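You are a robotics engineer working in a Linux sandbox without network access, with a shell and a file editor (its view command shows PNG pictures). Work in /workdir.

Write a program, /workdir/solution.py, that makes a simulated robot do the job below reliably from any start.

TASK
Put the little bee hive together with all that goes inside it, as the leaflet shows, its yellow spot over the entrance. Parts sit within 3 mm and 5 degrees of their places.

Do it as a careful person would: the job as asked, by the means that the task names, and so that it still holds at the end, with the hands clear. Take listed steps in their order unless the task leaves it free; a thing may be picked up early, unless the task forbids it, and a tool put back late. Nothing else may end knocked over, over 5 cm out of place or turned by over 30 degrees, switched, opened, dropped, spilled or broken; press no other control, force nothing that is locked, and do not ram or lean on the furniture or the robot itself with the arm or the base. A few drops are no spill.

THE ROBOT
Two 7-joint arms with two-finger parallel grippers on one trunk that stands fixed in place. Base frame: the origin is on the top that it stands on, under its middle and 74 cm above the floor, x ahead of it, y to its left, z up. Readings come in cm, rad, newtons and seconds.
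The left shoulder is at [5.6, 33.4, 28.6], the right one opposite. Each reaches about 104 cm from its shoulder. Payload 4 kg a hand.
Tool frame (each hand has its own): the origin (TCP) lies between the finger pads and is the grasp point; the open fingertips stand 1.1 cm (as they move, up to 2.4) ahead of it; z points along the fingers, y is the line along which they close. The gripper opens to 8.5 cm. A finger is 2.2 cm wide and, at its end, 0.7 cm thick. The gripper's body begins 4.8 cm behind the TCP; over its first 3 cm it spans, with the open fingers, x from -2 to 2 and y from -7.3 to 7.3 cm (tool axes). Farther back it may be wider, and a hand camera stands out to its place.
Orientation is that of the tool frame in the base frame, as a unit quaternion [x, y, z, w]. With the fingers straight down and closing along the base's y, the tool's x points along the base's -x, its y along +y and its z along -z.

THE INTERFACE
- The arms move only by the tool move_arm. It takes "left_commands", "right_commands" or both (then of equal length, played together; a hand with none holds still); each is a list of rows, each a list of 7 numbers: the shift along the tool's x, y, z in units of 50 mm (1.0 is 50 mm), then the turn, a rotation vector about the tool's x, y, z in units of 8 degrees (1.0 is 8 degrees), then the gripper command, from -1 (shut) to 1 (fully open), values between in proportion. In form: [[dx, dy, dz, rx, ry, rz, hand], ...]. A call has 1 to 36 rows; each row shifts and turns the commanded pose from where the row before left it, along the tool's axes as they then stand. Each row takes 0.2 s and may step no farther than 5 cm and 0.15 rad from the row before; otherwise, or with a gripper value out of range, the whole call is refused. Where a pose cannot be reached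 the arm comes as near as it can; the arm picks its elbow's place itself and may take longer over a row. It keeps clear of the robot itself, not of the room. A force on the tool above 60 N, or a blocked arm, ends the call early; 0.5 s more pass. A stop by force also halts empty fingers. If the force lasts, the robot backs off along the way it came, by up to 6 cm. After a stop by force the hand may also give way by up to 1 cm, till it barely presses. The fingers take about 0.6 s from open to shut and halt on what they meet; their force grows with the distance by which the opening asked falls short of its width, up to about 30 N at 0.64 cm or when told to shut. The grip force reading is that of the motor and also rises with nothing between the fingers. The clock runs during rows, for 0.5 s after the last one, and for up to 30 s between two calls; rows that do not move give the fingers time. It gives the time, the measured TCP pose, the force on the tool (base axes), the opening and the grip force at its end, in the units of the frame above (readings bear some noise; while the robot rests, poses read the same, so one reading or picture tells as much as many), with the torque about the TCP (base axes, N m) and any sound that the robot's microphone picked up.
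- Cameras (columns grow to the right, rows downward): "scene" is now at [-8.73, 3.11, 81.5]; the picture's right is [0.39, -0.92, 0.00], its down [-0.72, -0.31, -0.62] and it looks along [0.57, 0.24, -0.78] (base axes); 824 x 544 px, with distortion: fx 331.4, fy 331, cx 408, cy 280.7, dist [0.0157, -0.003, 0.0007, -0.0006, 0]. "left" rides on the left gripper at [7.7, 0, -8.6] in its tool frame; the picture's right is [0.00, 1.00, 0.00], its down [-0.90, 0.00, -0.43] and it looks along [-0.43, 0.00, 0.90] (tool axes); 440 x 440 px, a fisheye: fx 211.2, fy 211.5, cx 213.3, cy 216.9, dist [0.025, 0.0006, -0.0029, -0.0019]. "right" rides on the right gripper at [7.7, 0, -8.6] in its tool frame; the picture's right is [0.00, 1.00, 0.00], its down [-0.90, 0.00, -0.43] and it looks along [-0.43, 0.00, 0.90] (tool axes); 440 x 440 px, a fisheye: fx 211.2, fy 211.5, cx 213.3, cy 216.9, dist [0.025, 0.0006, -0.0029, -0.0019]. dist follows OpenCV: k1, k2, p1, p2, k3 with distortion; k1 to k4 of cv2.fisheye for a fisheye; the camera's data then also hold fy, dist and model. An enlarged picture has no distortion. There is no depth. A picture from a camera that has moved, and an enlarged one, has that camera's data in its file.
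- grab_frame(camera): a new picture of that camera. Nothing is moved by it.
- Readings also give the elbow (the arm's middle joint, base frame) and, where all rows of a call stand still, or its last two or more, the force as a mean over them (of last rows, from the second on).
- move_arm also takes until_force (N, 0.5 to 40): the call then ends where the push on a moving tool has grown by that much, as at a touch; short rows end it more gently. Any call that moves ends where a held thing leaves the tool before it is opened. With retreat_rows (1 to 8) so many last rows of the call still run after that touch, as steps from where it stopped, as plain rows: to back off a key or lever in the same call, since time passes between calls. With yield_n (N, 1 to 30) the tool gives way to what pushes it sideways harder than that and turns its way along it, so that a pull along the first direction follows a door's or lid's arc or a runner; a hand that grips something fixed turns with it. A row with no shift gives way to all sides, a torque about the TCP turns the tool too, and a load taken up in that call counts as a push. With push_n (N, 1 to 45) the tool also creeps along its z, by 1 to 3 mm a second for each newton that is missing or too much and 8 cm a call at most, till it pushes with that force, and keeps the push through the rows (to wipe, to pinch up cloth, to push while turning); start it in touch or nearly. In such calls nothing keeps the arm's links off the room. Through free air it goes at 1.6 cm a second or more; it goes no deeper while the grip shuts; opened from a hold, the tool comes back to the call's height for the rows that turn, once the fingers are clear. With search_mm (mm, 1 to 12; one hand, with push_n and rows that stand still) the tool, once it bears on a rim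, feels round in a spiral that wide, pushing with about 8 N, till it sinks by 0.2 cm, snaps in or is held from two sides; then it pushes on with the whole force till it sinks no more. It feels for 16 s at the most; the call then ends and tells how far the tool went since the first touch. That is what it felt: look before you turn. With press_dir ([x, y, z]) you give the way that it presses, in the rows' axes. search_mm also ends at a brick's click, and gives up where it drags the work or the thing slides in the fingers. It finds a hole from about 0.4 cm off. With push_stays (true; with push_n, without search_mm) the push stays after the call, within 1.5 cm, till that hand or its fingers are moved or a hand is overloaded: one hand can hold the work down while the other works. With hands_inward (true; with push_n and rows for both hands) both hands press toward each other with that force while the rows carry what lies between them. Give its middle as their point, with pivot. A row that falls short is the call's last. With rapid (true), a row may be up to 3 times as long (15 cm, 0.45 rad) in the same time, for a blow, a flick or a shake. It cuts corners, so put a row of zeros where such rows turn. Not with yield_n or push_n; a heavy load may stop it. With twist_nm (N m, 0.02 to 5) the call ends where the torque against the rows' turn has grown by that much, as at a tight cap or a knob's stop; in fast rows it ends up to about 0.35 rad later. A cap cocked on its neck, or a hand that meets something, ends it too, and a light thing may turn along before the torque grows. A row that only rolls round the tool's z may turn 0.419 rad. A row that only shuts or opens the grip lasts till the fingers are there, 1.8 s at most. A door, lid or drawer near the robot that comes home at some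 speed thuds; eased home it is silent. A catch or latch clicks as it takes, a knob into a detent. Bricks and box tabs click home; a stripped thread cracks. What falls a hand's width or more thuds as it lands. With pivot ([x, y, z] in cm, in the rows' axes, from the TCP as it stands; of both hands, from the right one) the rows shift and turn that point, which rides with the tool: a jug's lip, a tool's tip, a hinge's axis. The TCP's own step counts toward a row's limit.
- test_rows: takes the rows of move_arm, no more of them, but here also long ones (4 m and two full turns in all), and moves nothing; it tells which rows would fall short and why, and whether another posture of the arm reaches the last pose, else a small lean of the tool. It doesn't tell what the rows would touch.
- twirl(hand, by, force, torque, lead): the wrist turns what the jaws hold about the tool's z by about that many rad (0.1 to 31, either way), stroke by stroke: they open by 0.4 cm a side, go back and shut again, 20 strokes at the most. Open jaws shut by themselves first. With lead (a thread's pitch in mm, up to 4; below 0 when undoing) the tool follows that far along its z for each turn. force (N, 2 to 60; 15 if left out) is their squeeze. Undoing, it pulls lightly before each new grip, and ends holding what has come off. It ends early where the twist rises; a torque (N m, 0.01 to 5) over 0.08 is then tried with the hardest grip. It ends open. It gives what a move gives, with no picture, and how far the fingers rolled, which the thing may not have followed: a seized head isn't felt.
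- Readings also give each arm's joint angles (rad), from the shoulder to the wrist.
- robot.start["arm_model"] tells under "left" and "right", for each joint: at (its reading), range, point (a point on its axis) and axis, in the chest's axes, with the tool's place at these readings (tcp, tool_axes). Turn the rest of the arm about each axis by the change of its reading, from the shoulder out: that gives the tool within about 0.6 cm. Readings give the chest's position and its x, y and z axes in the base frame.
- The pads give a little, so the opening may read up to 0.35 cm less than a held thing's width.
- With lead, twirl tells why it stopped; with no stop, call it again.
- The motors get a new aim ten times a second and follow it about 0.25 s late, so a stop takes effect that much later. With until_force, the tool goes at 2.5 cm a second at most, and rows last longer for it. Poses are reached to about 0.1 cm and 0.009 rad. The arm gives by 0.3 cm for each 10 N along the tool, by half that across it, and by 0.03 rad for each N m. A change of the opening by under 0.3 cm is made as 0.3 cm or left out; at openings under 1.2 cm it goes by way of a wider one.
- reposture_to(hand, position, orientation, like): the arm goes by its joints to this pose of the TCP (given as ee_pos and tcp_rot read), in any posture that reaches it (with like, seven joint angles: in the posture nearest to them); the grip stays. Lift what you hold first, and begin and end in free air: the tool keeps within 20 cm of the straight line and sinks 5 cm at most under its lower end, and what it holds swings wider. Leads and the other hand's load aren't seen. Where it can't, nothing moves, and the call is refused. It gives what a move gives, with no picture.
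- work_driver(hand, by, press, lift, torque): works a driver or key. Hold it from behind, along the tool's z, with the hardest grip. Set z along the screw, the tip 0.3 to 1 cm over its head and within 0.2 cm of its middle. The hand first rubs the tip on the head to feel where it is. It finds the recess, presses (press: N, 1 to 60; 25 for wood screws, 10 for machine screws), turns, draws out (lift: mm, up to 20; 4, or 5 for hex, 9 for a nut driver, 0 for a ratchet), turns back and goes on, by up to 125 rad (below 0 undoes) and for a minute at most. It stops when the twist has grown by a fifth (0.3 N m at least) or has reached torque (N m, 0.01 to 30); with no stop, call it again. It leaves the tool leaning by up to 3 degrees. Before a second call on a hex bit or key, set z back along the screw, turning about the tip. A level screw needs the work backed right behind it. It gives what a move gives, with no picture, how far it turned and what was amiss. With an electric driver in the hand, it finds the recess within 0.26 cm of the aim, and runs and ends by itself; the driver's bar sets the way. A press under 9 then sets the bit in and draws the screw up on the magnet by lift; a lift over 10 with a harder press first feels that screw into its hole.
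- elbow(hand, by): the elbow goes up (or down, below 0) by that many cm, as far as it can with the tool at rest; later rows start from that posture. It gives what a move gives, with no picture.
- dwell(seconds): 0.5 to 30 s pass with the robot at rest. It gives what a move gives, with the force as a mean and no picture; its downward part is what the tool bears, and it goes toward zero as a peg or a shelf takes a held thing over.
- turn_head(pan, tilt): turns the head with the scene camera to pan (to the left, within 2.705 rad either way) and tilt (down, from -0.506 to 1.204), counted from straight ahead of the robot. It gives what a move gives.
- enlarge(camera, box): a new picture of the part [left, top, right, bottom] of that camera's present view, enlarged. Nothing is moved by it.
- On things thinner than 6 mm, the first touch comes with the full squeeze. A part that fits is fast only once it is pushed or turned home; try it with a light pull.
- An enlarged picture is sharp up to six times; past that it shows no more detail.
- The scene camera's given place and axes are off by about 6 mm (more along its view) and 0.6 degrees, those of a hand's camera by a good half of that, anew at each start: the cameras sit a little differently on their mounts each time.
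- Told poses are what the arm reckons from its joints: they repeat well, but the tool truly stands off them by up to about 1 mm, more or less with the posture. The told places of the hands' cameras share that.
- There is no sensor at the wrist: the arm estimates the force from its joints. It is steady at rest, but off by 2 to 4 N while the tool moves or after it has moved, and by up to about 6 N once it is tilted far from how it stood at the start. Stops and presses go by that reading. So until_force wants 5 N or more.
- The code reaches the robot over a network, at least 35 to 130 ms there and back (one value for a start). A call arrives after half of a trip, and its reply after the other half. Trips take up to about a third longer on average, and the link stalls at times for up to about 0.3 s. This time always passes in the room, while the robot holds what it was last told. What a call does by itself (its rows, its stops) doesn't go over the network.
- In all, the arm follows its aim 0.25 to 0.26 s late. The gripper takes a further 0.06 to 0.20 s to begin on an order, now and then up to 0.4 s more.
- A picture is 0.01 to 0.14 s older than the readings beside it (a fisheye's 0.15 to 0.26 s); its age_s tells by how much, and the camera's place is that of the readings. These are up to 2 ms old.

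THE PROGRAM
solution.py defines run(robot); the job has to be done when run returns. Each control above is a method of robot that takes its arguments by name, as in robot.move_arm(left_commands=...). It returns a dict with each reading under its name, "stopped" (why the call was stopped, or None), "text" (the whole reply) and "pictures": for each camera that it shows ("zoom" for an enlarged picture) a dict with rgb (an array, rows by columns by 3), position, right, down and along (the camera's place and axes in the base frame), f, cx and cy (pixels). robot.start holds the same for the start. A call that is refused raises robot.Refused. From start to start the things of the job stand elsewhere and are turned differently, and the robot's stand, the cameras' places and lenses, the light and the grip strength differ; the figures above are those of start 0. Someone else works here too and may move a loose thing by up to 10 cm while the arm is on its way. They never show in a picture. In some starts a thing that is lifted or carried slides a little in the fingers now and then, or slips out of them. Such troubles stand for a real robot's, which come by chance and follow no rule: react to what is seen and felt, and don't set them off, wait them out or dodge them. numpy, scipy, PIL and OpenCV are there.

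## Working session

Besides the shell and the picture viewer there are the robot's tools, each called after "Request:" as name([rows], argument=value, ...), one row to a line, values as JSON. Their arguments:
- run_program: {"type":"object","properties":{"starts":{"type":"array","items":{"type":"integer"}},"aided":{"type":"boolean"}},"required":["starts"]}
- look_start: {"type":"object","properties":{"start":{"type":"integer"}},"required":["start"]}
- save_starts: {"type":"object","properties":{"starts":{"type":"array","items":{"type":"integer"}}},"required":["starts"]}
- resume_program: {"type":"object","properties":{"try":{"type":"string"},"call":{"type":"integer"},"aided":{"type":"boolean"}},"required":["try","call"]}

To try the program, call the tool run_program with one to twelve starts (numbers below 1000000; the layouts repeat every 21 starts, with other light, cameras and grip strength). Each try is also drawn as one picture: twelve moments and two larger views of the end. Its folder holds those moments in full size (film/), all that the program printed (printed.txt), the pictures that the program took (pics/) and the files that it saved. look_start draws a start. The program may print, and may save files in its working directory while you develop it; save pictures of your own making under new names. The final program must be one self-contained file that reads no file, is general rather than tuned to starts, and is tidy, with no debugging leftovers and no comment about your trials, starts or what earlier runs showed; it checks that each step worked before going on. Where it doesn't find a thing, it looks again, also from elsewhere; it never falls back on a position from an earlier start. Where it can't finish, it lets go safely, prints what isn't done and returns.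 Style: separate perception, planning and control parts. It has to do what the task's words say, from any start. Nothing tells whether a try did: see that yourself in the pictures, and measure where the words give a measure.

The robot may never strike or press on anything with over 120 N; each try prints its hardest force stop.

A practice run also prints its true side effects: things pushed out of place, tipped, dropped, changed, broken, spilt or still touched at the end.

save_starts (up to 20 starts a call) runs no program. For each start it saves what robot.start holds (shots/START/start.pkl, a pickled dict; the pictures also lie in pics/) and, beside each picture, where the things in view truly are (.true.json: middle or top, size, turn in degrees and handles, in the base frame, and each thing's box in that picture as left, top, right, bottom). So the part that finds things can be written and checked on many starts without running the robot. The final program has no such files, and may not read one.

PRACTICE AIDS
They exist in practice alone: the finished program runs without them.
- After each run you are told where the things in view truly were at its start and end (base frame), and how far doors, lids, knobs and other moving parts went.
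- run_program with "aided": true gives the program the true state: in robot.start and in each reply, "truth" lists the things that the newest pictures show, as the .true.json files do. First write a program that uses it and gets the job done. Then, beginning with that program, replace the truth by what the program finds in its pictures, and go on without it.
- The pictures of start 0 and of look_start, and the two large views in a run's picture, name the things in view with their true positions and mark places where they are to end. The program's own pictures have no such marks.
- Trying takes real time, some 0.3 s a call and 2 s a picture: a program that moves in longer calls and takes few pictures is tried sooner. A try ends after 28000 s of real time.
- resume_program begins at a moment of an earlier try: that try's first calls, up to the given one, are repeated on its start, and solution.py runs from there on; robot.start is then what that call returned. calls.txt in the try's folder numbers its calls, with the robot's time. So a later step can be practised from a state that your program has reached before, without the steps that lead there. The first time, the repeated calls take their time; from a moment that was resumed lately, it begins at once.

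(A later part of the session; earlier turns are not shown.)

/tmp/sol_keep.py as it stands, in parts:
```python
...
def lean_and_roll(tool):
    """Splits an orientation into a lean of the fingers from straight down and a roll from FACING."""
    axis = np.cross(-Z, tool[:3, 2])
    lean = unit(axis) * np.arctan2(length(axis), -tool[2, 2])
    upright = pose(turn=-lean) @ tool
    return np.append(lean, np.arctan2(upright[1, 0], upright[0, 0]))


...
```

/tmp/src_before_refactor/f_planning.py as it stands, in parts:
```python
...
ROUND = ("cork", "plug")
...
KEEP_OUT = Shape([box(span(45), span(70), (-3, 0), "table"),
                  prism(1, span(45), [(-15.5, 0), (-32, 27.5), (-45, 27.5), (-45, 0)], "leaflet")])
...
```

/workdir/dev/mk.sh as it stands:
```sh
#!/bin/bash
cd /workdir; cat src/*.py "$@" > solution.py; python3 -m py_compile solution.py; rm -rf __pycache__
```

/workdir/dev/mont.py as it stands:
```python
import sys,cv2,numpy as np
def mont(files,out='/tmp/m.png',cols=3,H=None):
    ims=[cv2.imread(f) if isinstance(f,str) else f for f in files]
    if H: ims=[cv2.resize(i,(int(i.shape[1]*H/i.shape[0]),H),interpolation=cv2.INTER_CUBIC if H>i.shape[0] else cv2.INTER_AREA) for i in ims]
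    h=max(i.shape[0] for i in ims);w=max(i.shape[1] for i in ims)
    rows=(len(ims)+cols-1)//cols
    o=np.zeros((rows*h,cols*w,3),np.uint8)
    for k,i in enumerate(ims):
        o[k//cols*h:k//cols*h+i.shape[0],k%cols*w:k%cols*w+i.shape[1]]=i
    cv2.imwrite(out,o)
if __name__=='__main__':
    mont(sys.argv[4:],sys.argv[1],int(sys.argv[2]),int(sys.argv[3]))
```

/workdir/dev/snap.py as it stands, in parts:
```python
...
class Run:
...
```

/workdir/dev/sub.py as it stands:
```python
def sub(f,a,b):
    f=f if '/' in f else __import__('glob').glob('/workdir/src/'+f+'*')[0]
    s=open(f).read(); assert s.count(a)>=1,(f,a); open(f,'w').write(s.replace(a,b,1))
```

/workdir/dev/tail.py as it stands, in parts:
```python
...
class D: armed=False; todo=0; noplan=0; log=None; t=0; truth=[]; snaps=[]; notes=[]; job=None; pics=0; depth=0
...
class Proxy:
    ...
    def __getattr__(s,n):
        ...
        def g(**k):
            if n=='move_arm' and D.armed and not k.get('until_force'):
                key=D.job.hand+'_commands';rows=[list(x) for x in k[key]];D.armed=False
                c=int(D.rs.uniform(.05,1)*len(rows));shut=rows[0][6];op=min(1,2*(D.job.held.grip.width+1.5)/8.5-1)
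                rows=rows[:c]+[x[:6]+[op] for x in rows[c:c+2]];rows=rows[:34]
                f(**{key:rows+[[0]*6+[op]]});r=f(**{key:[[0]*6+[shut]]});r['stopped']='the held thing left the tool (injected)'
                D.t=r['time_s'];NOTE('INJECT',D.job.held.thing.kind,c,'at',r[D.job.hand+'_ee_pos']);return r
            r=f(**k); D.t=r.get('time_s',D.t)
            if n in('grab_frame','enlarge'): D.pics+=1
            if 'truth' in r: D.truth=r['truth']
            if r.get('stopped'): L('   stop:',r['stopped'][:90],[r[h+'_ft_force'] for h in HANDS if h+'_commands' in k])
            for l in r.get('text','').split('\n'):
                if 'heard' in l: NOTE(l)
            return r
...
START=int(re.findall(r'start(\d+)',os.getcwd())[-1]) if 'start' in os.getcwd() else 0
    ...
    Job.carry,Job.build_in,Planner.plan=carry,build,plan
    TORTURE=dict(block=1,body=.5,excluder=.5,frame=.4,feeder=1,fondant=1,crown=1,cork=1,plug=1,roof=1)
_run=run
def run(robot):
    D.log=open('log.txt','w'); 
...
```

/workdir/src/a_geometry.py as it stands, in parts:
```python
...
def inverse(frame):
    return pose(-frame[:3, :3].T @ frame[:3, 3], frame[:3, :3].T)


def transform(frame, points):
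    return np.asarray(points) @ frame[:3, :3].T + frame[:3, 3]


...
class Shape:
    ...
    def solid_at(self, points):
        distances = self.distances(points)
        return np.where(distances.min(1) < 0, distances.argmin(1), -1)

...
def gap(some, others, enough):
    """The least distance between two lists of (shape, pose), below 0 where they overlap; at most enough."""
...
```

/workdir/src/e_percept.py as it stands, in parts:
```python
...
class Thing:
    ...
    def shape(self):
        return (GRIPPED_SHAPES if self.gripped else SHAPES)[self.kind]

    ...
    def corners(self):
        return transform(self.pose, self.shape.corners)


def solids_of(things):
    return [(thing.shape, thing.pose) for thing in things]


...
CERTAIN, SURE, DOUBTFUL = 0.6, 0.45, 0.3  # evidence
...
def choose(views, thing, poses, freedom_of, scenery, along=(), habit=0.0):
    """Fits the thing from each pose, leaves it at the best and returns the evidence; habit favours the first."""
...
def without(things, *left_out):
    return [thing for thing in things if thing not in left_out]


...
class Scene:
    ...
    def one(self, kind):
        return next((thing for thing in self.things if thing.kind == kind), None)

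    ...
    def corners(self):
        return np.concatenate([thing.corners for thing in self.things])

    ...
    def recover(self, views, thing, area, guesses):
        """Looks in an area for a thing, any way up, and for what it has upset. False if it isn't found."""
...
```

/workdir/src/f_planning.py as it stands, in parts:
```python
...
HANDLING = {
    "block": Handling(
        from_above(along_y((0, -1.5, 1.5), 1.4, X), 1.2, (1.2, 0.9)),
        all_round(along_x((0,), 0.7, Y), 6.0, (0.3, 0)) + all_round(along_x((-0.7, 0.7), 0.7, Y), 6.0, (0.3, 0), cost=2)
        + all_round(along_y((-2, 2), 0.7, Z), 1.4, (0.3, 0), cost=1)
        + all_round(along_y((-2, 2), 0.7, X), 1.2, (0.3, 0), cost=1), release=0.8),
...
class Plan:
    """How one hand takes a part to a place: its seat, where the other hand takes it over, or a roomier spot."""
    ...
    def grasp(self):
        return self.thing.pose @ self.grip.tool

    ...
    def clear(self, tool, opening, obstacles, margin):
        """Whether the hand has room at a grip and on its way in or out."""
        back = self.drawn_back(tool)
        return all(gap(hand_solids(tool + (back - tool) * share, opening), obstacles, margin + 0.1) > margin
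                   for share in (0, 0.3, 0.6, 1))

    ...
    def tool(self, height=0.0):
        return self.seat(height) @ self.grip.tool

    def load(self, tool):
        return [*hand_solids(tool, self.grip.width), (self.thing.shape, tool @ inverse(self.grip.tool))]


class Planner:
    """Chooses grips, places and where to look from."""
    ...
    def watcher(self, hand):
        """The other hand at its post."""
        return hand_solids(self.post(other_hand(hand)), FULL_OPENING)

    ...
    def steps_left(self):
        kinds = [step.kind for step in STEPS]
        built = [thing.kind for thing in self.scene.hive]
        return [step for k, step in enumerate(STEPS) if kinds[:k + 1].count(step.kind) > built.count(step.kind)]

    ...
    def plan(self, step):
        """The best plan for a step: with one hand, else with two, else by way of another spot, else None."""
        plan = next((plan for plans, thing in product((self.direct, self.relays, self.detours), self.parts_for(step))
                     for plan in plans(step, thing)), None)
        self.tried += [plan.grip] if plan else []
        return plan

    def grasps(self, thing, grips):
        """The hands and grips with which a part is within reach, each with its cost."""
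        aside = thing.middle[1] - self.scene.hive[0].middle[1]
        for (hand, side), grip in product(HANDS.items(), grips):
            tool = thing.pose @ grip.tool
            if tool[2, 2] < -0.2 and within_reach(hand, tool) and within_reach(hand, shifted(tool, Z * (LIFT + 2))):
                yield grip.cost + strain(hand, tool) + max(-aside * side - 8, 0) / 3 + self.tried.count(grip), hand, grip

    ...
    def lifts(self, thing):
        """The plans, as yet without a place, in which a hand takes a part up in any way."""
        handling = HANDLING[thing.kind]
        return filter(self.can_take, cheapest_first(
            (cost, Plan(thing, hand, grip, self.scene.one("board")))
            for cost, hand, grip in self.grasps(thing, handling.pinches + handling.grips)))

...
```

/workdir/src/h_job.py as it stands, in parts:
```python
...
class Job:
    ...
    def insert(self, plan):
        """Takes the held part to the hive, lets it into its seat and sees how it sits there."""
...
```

```bash
cd /workdir; python3 - <<'E'
import sys; sys.path.insert(0,'dev')
from sub import sub
sub('e','''    """Less than 1 if a thing would reach into another or into the leaflet's room, or would hang in the air."""
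    holed = [other for other in scenery if thing.kind in ROUND and other.kind == "crown"]
    keep_out = [(KEEP_OUT, other.pose) for other in scenery if other.kind == "board"]
    room = gap(solids_of([thing]), solids_of(without(scenery, thing, *holed)) + keep_out, 1)
    if thing.kind != "board" and room < -0.3:
        return 0.4
    return 1.0 if thing.settled or thing.gripped or gap(solids_of([thing]), solids_of(holed), room) < 0.7 else 0.75
''','''    """Less than 1 if a thing would reach into another, be a drawing on the leaflet or hang in the air."""
    own, holed = solids_of([thing]), [other for other in scenery if thing.kind in ROUND and other.kind == "crown"]
    keep_out = [(KEEP_OUT, other.pose) for other in scenery if other.kind == "board"]
    room = min(gap(own, solids_of(without(scenery, thing, *holed)), 1), thing.corners[:, 2].min())
    drawn = any(shape.solid_at(transform(inverse(frame), [thing.middle]))[0] >= 0 for shape, frame in keep_out)
    if thing.kind != "board" and (room < -0.3 or drawn):
        return 0.4
    return 1.0 if thing.settled or thing.gripped or gap(own, solids_of(holed) + keep_out, room) < 0.7 else 0.75
''')
sub('e','''    if choose(views, thing, poses, unbound, scenery) < SURE + 0.05:''','''    if choose(views, thing, poses, unbound, scenery) < CERTAIN - 0.04:''')
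E
cat > /tmp/t3.py <<'E'
exec(open('/workdir/dev/snap.py').read().split("if __name__")[0])
LR=lambda t:np.degrees(lean_and_roll(t))[[0,1,3]].round()
def go(run,n,redo=False):
    R=Run(run);sc,V,t,d=R.load(n,not redo)
    if redo: print(sc.recover(V,t,*d['args']),t.middle)
    t.settled=False
    P=Planner(sc);st=[s for s in P.steps_left() if s.kind==t.kind][0];t0=time.time();p=P.plan(st)
    print(run,n,t.kind,t.middle,p and (p.hand,LR(p.grasp),p.grasp[:3,3],p.entry,p.taker and LR(p.taker.tool())),'%.0fs'%(time.time()-t0),len(list(P.lifts(t))))
if __name__=='__main__':
    go('028_start1111',62,True)
    for n in [k for k,s in enumerate(Run('028_start1110').snaps) if s['name']=='recover'][1:]: go('028_start1110',n)
E
OMP_NUM_THREADS=1 python3 /tmp/t3.py; sed -i 's/if tool\[2, 2\] < -0.2 and within_reach/if tool[2, 2] < 0.1 and within_reach/' src/f_planning.py;  OMP_NUM_THREADS=1 python3 /tmp/t3.py
```

```text
True [49.14  0.45  5.53]
028_start1111 62 frame [49.14  0.45  5.53] ('right', array([-41., -11., -23.]), array([46.32,  5.63, 10.1 ]), 0.0, array([ -0., -45.,  -0.])) 3s 3
028_start1110 24 excluder [51.54 21.77 13.59] None 0s 0
028_start1110 25 excluder [53.08 24.03 13.7 ] None 0s 0
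028_start1110 26 excluder [57.04 24.11 13.67] None 0s 0
028_start1110 27 excluder [56.89 24.12 13.69] None 0s 0
True [49.14  0.45  5.53]
028_start1111 62 frame [49.14  0.45  5.53] ('right', array([-41., -11., -23.]), array([46.32,  5.63, 10.1 ]), 0.0, array([ -0., -45.,  -0.])) 3s 3
028_start1110 24 excluder [51.54 21.77 13.59] None 2s 0
028_start1110 25 excluder [53.08 24.03 13.7 ] None 2s 0
028_start1110 26 excluder [57.04 24.11 13.67] None 2s 0
028_start1110 27 excluder [56.89 24.12 13.69] None 2s 0
```

```bash
cd /workdir; cat > /tmp/t4.py <<'E'
exec(open('/tmp/t3.py').read().split("if __name__=='__main__':")[0])
import collections
R=Run('028_start1110')
for n in (24,25,26):
    sc,V,t,d=R.load(n,True);t.settled=False;P=Planner(sc);C=collections.Counter()
    print(t.corners.min(0),t.corners.max(0),sc.one('body').corners.min(0),sc.one('body').corners.max(0))
    for c,h,g in P.grasps(t,HANDLING['excluder'].pinches+HANDLING['excluder'].grips):
        p=Plan(t,h,g,sc.one('board'));C['reach',h]+=1
        bad=[o.kind for o in without(sc.things,t) if not p.clear(p.grasp,g.width+.35,solids_of([o]),.04)]
        if not p.clear(p.grasp,g.width+.35,[(KEEP_OUT,sc.one('board').pose)],.04): bad.append('keep')
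        if not p.clear(p.grasp,g.width+.35,P.watcher(h),.04): bad.append('watch')
        if not p.clear(p.grasp,g.width+.35,solids_of([t]),.04): bad.append('self')
        C[h,tuple(bad)]+=1
    print(C)
E
OMP_NUM_THREADS=1 python3 /tmp/t4.py; python3 dev/snap.py 028_start1110 24 26
```

```text
[43.69 14.2  13.36] [59.4  29.34 13.82] [45.59  8.55  3.5 ] [58.51 27.63 13.5 ]
Counter({('reach', 'right'): 145, ('reach', 'left'): 122, ('right', ('body', 'keep')): 92, ('left', ('body', 'keep')): 71, ('left', ('body', 'keep', 'self')): 30, ('right', ('body', 'keep', 'self')): 21, ('right', ('keep',)): 8, ('right', ('body', 'frame', 'frame', 'frame', 'frame', 'self')): 7, ('left', ('body', 'self')): 5, ('left', ('body',)): 4, ('left', ('body', 'roof', 'self')): 4, ('right', ('body',)): 4, ('right', ('body', 'fondant', 'frame', 'frame', 'frame', 'frame', 'self')): 4, ('left', ('body', 'roof')): 3, ('right', ('body', 'frame', 'frame', 'frame', 'frame')): 3, ('left', ('body', 'roof', 'keep', 'self')): 2, ('left', ('keep',)): 2, ('right', ('body', 'self')): 2, ('right', ('body', 'frame', 'frame', 'frame', 'self')): 2, ('left', ('body', 'feeder', 'self')): 1, ('right', ('body', 'fondant', 'frame', 'frame', 'frame', 'frame')): 1, ('right', ('body', 'frame', 'frame', 'frame')): 1})
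[45.17 16.29 13.48] [60.99 31.77 13.92] [45.59  8.55  3.5 ] [58.51 27.63 13.5 ]
Counter({('reach', 'right'): 78, ('reach', 'left'): 75, ('left', ('body', 'keep', 'self')): 32, ('left', ('body', 'keep')): 21, ('right', ('body', 'keep', 'self')): 18, ('right', ('body', 'keep')): 12, ('right', ('body', 'fondant', 'frame', 'frame', 'frame', 'frame')): 12, ('right', ('body', 'frame', 'frame', 'frame')): 8, ('left', ('body',)): 6, ('right', ('body', 'frame', 'frame', 'frame', 'frame')): 6, ('left', ('body', 'self')): 5, ('left', ('body', 'roof', 'self')): 4, ('right', ('body', 'fondant', 'frame', 'frame', 'frame', 'self')): 4, ('right', ('body', 'frame', 'frame', 'frame', 'frame', 'self')): 4, ('right', ('body', 'fondant', 'frame', 'frame', 'frame')): 4, ('right', ('body',)): 3, ('left', ('keep',)): 2, ('right', ('body', 'fondant', 'frame', 'frame', 'frame', 'frame', 'self')): 2, ('right', ('keep',)): 2, ('left', ()): 1, ('left', ('roof',)): 1, ('left', ('roof', 'keep')): 1, ('left', ('body', 'roof', 'keep', 'self')): 1, ('left', ('body', 'feeder')): 1, ('right', ('body', 'frame', 'frame')): 1, ('right', ('body', 'frame', 'self')): 1, ('right', ('frame', 'frame', 'frame')): 1})
[49.17 16.51 13.47] [64.9  31.7  13.88] [45.59  8.55  3.5 ] [58.51 27.63 13.5 ]
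Counter({('reach', 'left'): 167, ('reach', 'right'): 110, ('right', ('body', 'keep')): 71, ('left', ('body', 'keep')): 68, ('left', ('body', 'keep', 'self')): 32, ('left', ('keep',)): 22, ('right', ('body', 'keep', 'self')): 16, ('left', ('roof', 'keep')): 10, ('left', ('body', 'roof', 'keep', 'self')): 8, ('right', ('keep',)): 7, ('left', ('body', 'self')): 5, ('left', ('roof',)): 5, ('left', ('body',)): 4, ('right', ('body', 'fondant', 'frame', 'frame', 'frame', 'frame', 'self')): 4, ('right', ('body', 'frame', 'frame', 'frame', 'frame', 'self')): 4, ('left', ('body', 'roof', 'self')): 3, ('right', ('body', 'frame', 'frame', 'frame', 'frame')): 3, ('left', ('feeder', 'roof', 'self')): 2, ('left', ('feeder',)): 2, ('left', ('body', 'roof')): 2, ('right', ('body',)): 2, ('left', ('body', 'feeder', 'self')): 1, ('left', ('body', 'feeder')): 1, ('left', ()): 1, ('left', ('body', 'roof', 'keep')): 1, ('right', ('body', 'fondant', 'frame', 'frame', 'frame', 'frame')): 1, ('right', ('fondant', 'frame', 'frame', 'frame', 'frame')): 1, ('right', ('body', 'self')): 1})
```

View /tmp/m.png

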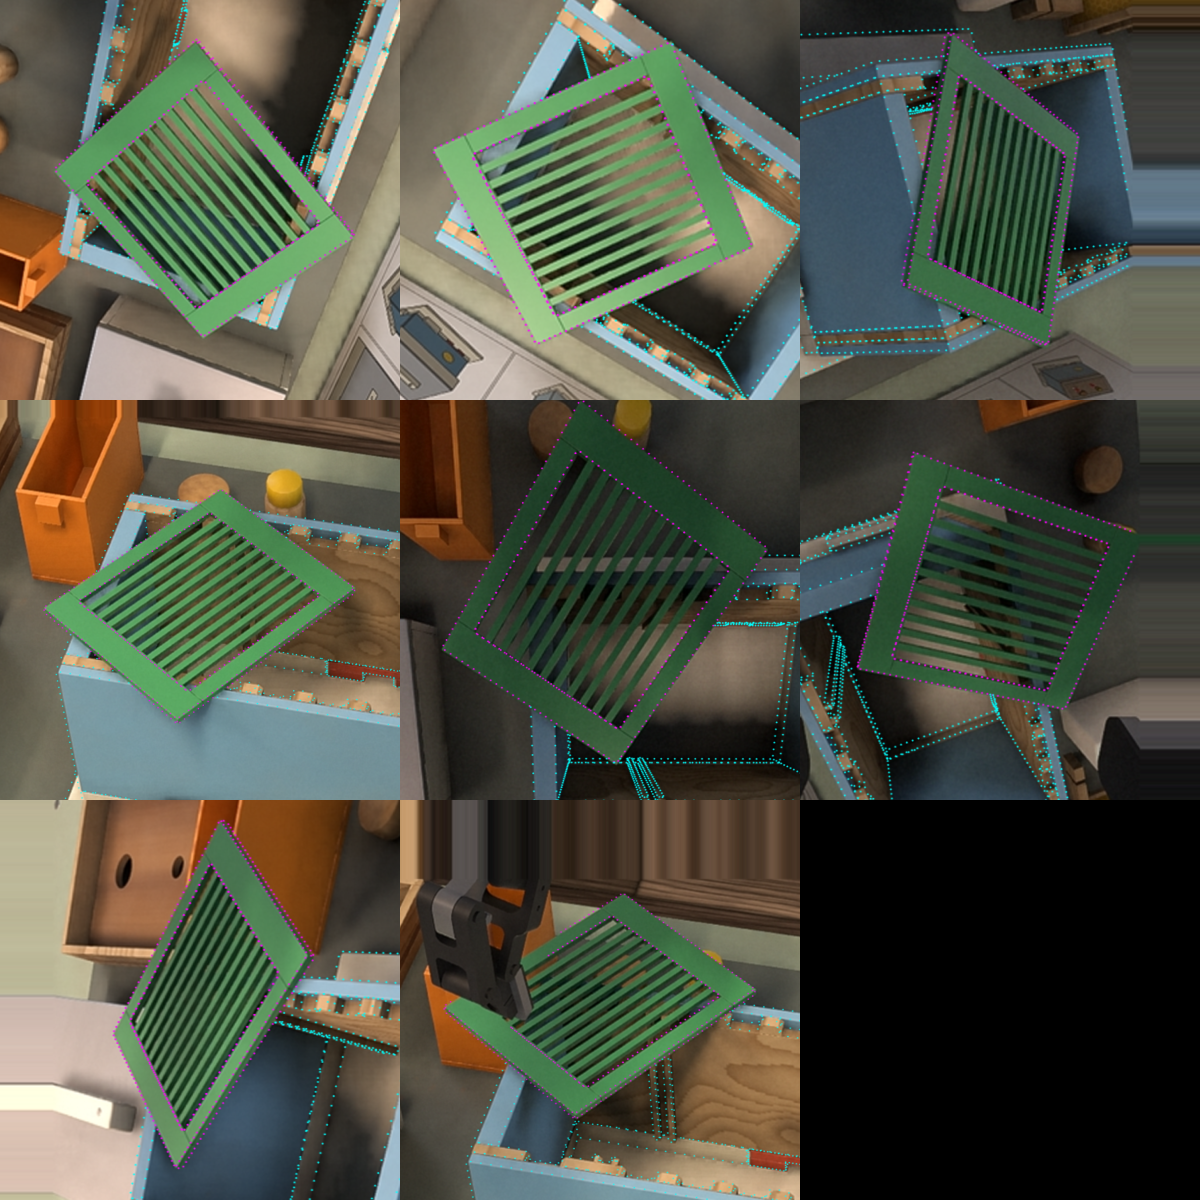

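```bash
cd /workdir; sed -i 's/if tool\[2, 2\] < 0.1 and within_reach/if tool[2, 2] < -0.2 and within_reach/' src/f_planning.py; for d in runs/0*_start[0-9] runs/0*_start[0-9][0-9]; do [ -f $d/log.txt ] && awk -v d=$d '/===== /{k=$3} /slipped out/{s=1; print substr(d,6),k,$0} s&&/found/{print "      ",$0; s=0}' $d/log.txt; done | cut -c1-150; ls -d runs/0*_start[0-9] runs/0*_start[0-9][0-9] | wc -l
```

```text
014_start4 excluder  178.6 !! Setback go the part slipped out
        188.8 !! found excluder [66.82 -1.17  6.95] [-0.   0.  -0.5] rr [ 0.02 -0.17 -0.05]
022_start17 fondant  424.9 !! Setback go the part slipped out
        434.4 !! found fondant [67.96  0.56  4.3 ] [-0.   0.  -1.5] rr [ 0.06 -0.14 -0.  ]
024_start25 excluder  174.8 !! Setback go the part slipped out
        184.7 !! found excluder [66.45 -1.04  6.95] [-0. -0. -0.] rr [-0.05 -0.04 -0.05]
024_start25 feeder  433.1 !! Setback go the part slipped out
        448.0 !! found feeder [67.06 34.07  4.65] [  -0.    0. -180.] rr [-0.04  0.07 -0.05]
024_start25 roof  673.0 !! Setback go the part slipped out
        687.7 !! found roof [50.01 47.07  4.5 ] [  -0.     0.  -179.7] 0 err [0.01 0.07 0.  ]
024_start26 excluder  174.0 !! Setback go the part slipped out
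        184.7 !! found excluder [65.61 -3.81  6.34] [  0.3  91.  155.3] rr [-0.19 -0.01 -0.06]
027_start34 body  139.7 !! Setback go the part slipped out
        153.9 !! found body [50.18 -3.31  5.9 ] [ 0.  -0.  -0.1] rr [ 0.08 -0.11  0.  ]
027_start34 plug  596.1 !! Setback go the part slipped out
        610.8 !! found plug [50.3  15.04 16.31] [ 124.     5.4 -125.4] rr [-0.1  -0.06  0.01]
027_start36 excluder  337.8 !! Setback go the part slipped out
        356.6 !! found excluder [66.37 -1.03  6.95] [-0.  -0.  -0.2] rr [-0.03  0.07 -0.05]
028_start42 frame  336.6 !! Setback feel_towards the part slipped out
        346.7 !! found frame [ 71.3  -26.07   5.95] [-0.  -0.  -0.5] rr [-0.1   0.03 -0.05]
028_start46 fondant  436.6 !! Setback go the part slipped out
        453.5 !! found fondant [67.95  5.34  4.3 ] [-0.  -0.  -0.3] rr [-0.05 -0.06 -0.  ]
52
```

```bash
cd /workdir; python3 - <<'E'
import sys; sys.path.insert(0,'dev')
from sub import sub
sub('dev/tail.py',"c=int(D.rs.uniform(.05,1)*len(rows))","c=int(D.rs.uniform(.05,1 if START<2000 else .5)*len(rows))")
sub('dev/tail.py',"plug=1,roof=1)\n","plug=1,roof=1)\n    if START>=2000: TORTURE.update(body=1,excluder=1,frame=.6)\n")
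E
dev/mk.sh dev/tail.py; python3 -c "print([ (s,s%21) for s in range(2000,2012)])"
```

```text
[(2000, 5), (2001, 6), (2002, 7), (2003, 8), (2004, 9), (2005, 10), (2006, 11), (2007, 12), (2008, 13), (2009, 14), (2010, 15), (2011, 16)]
```

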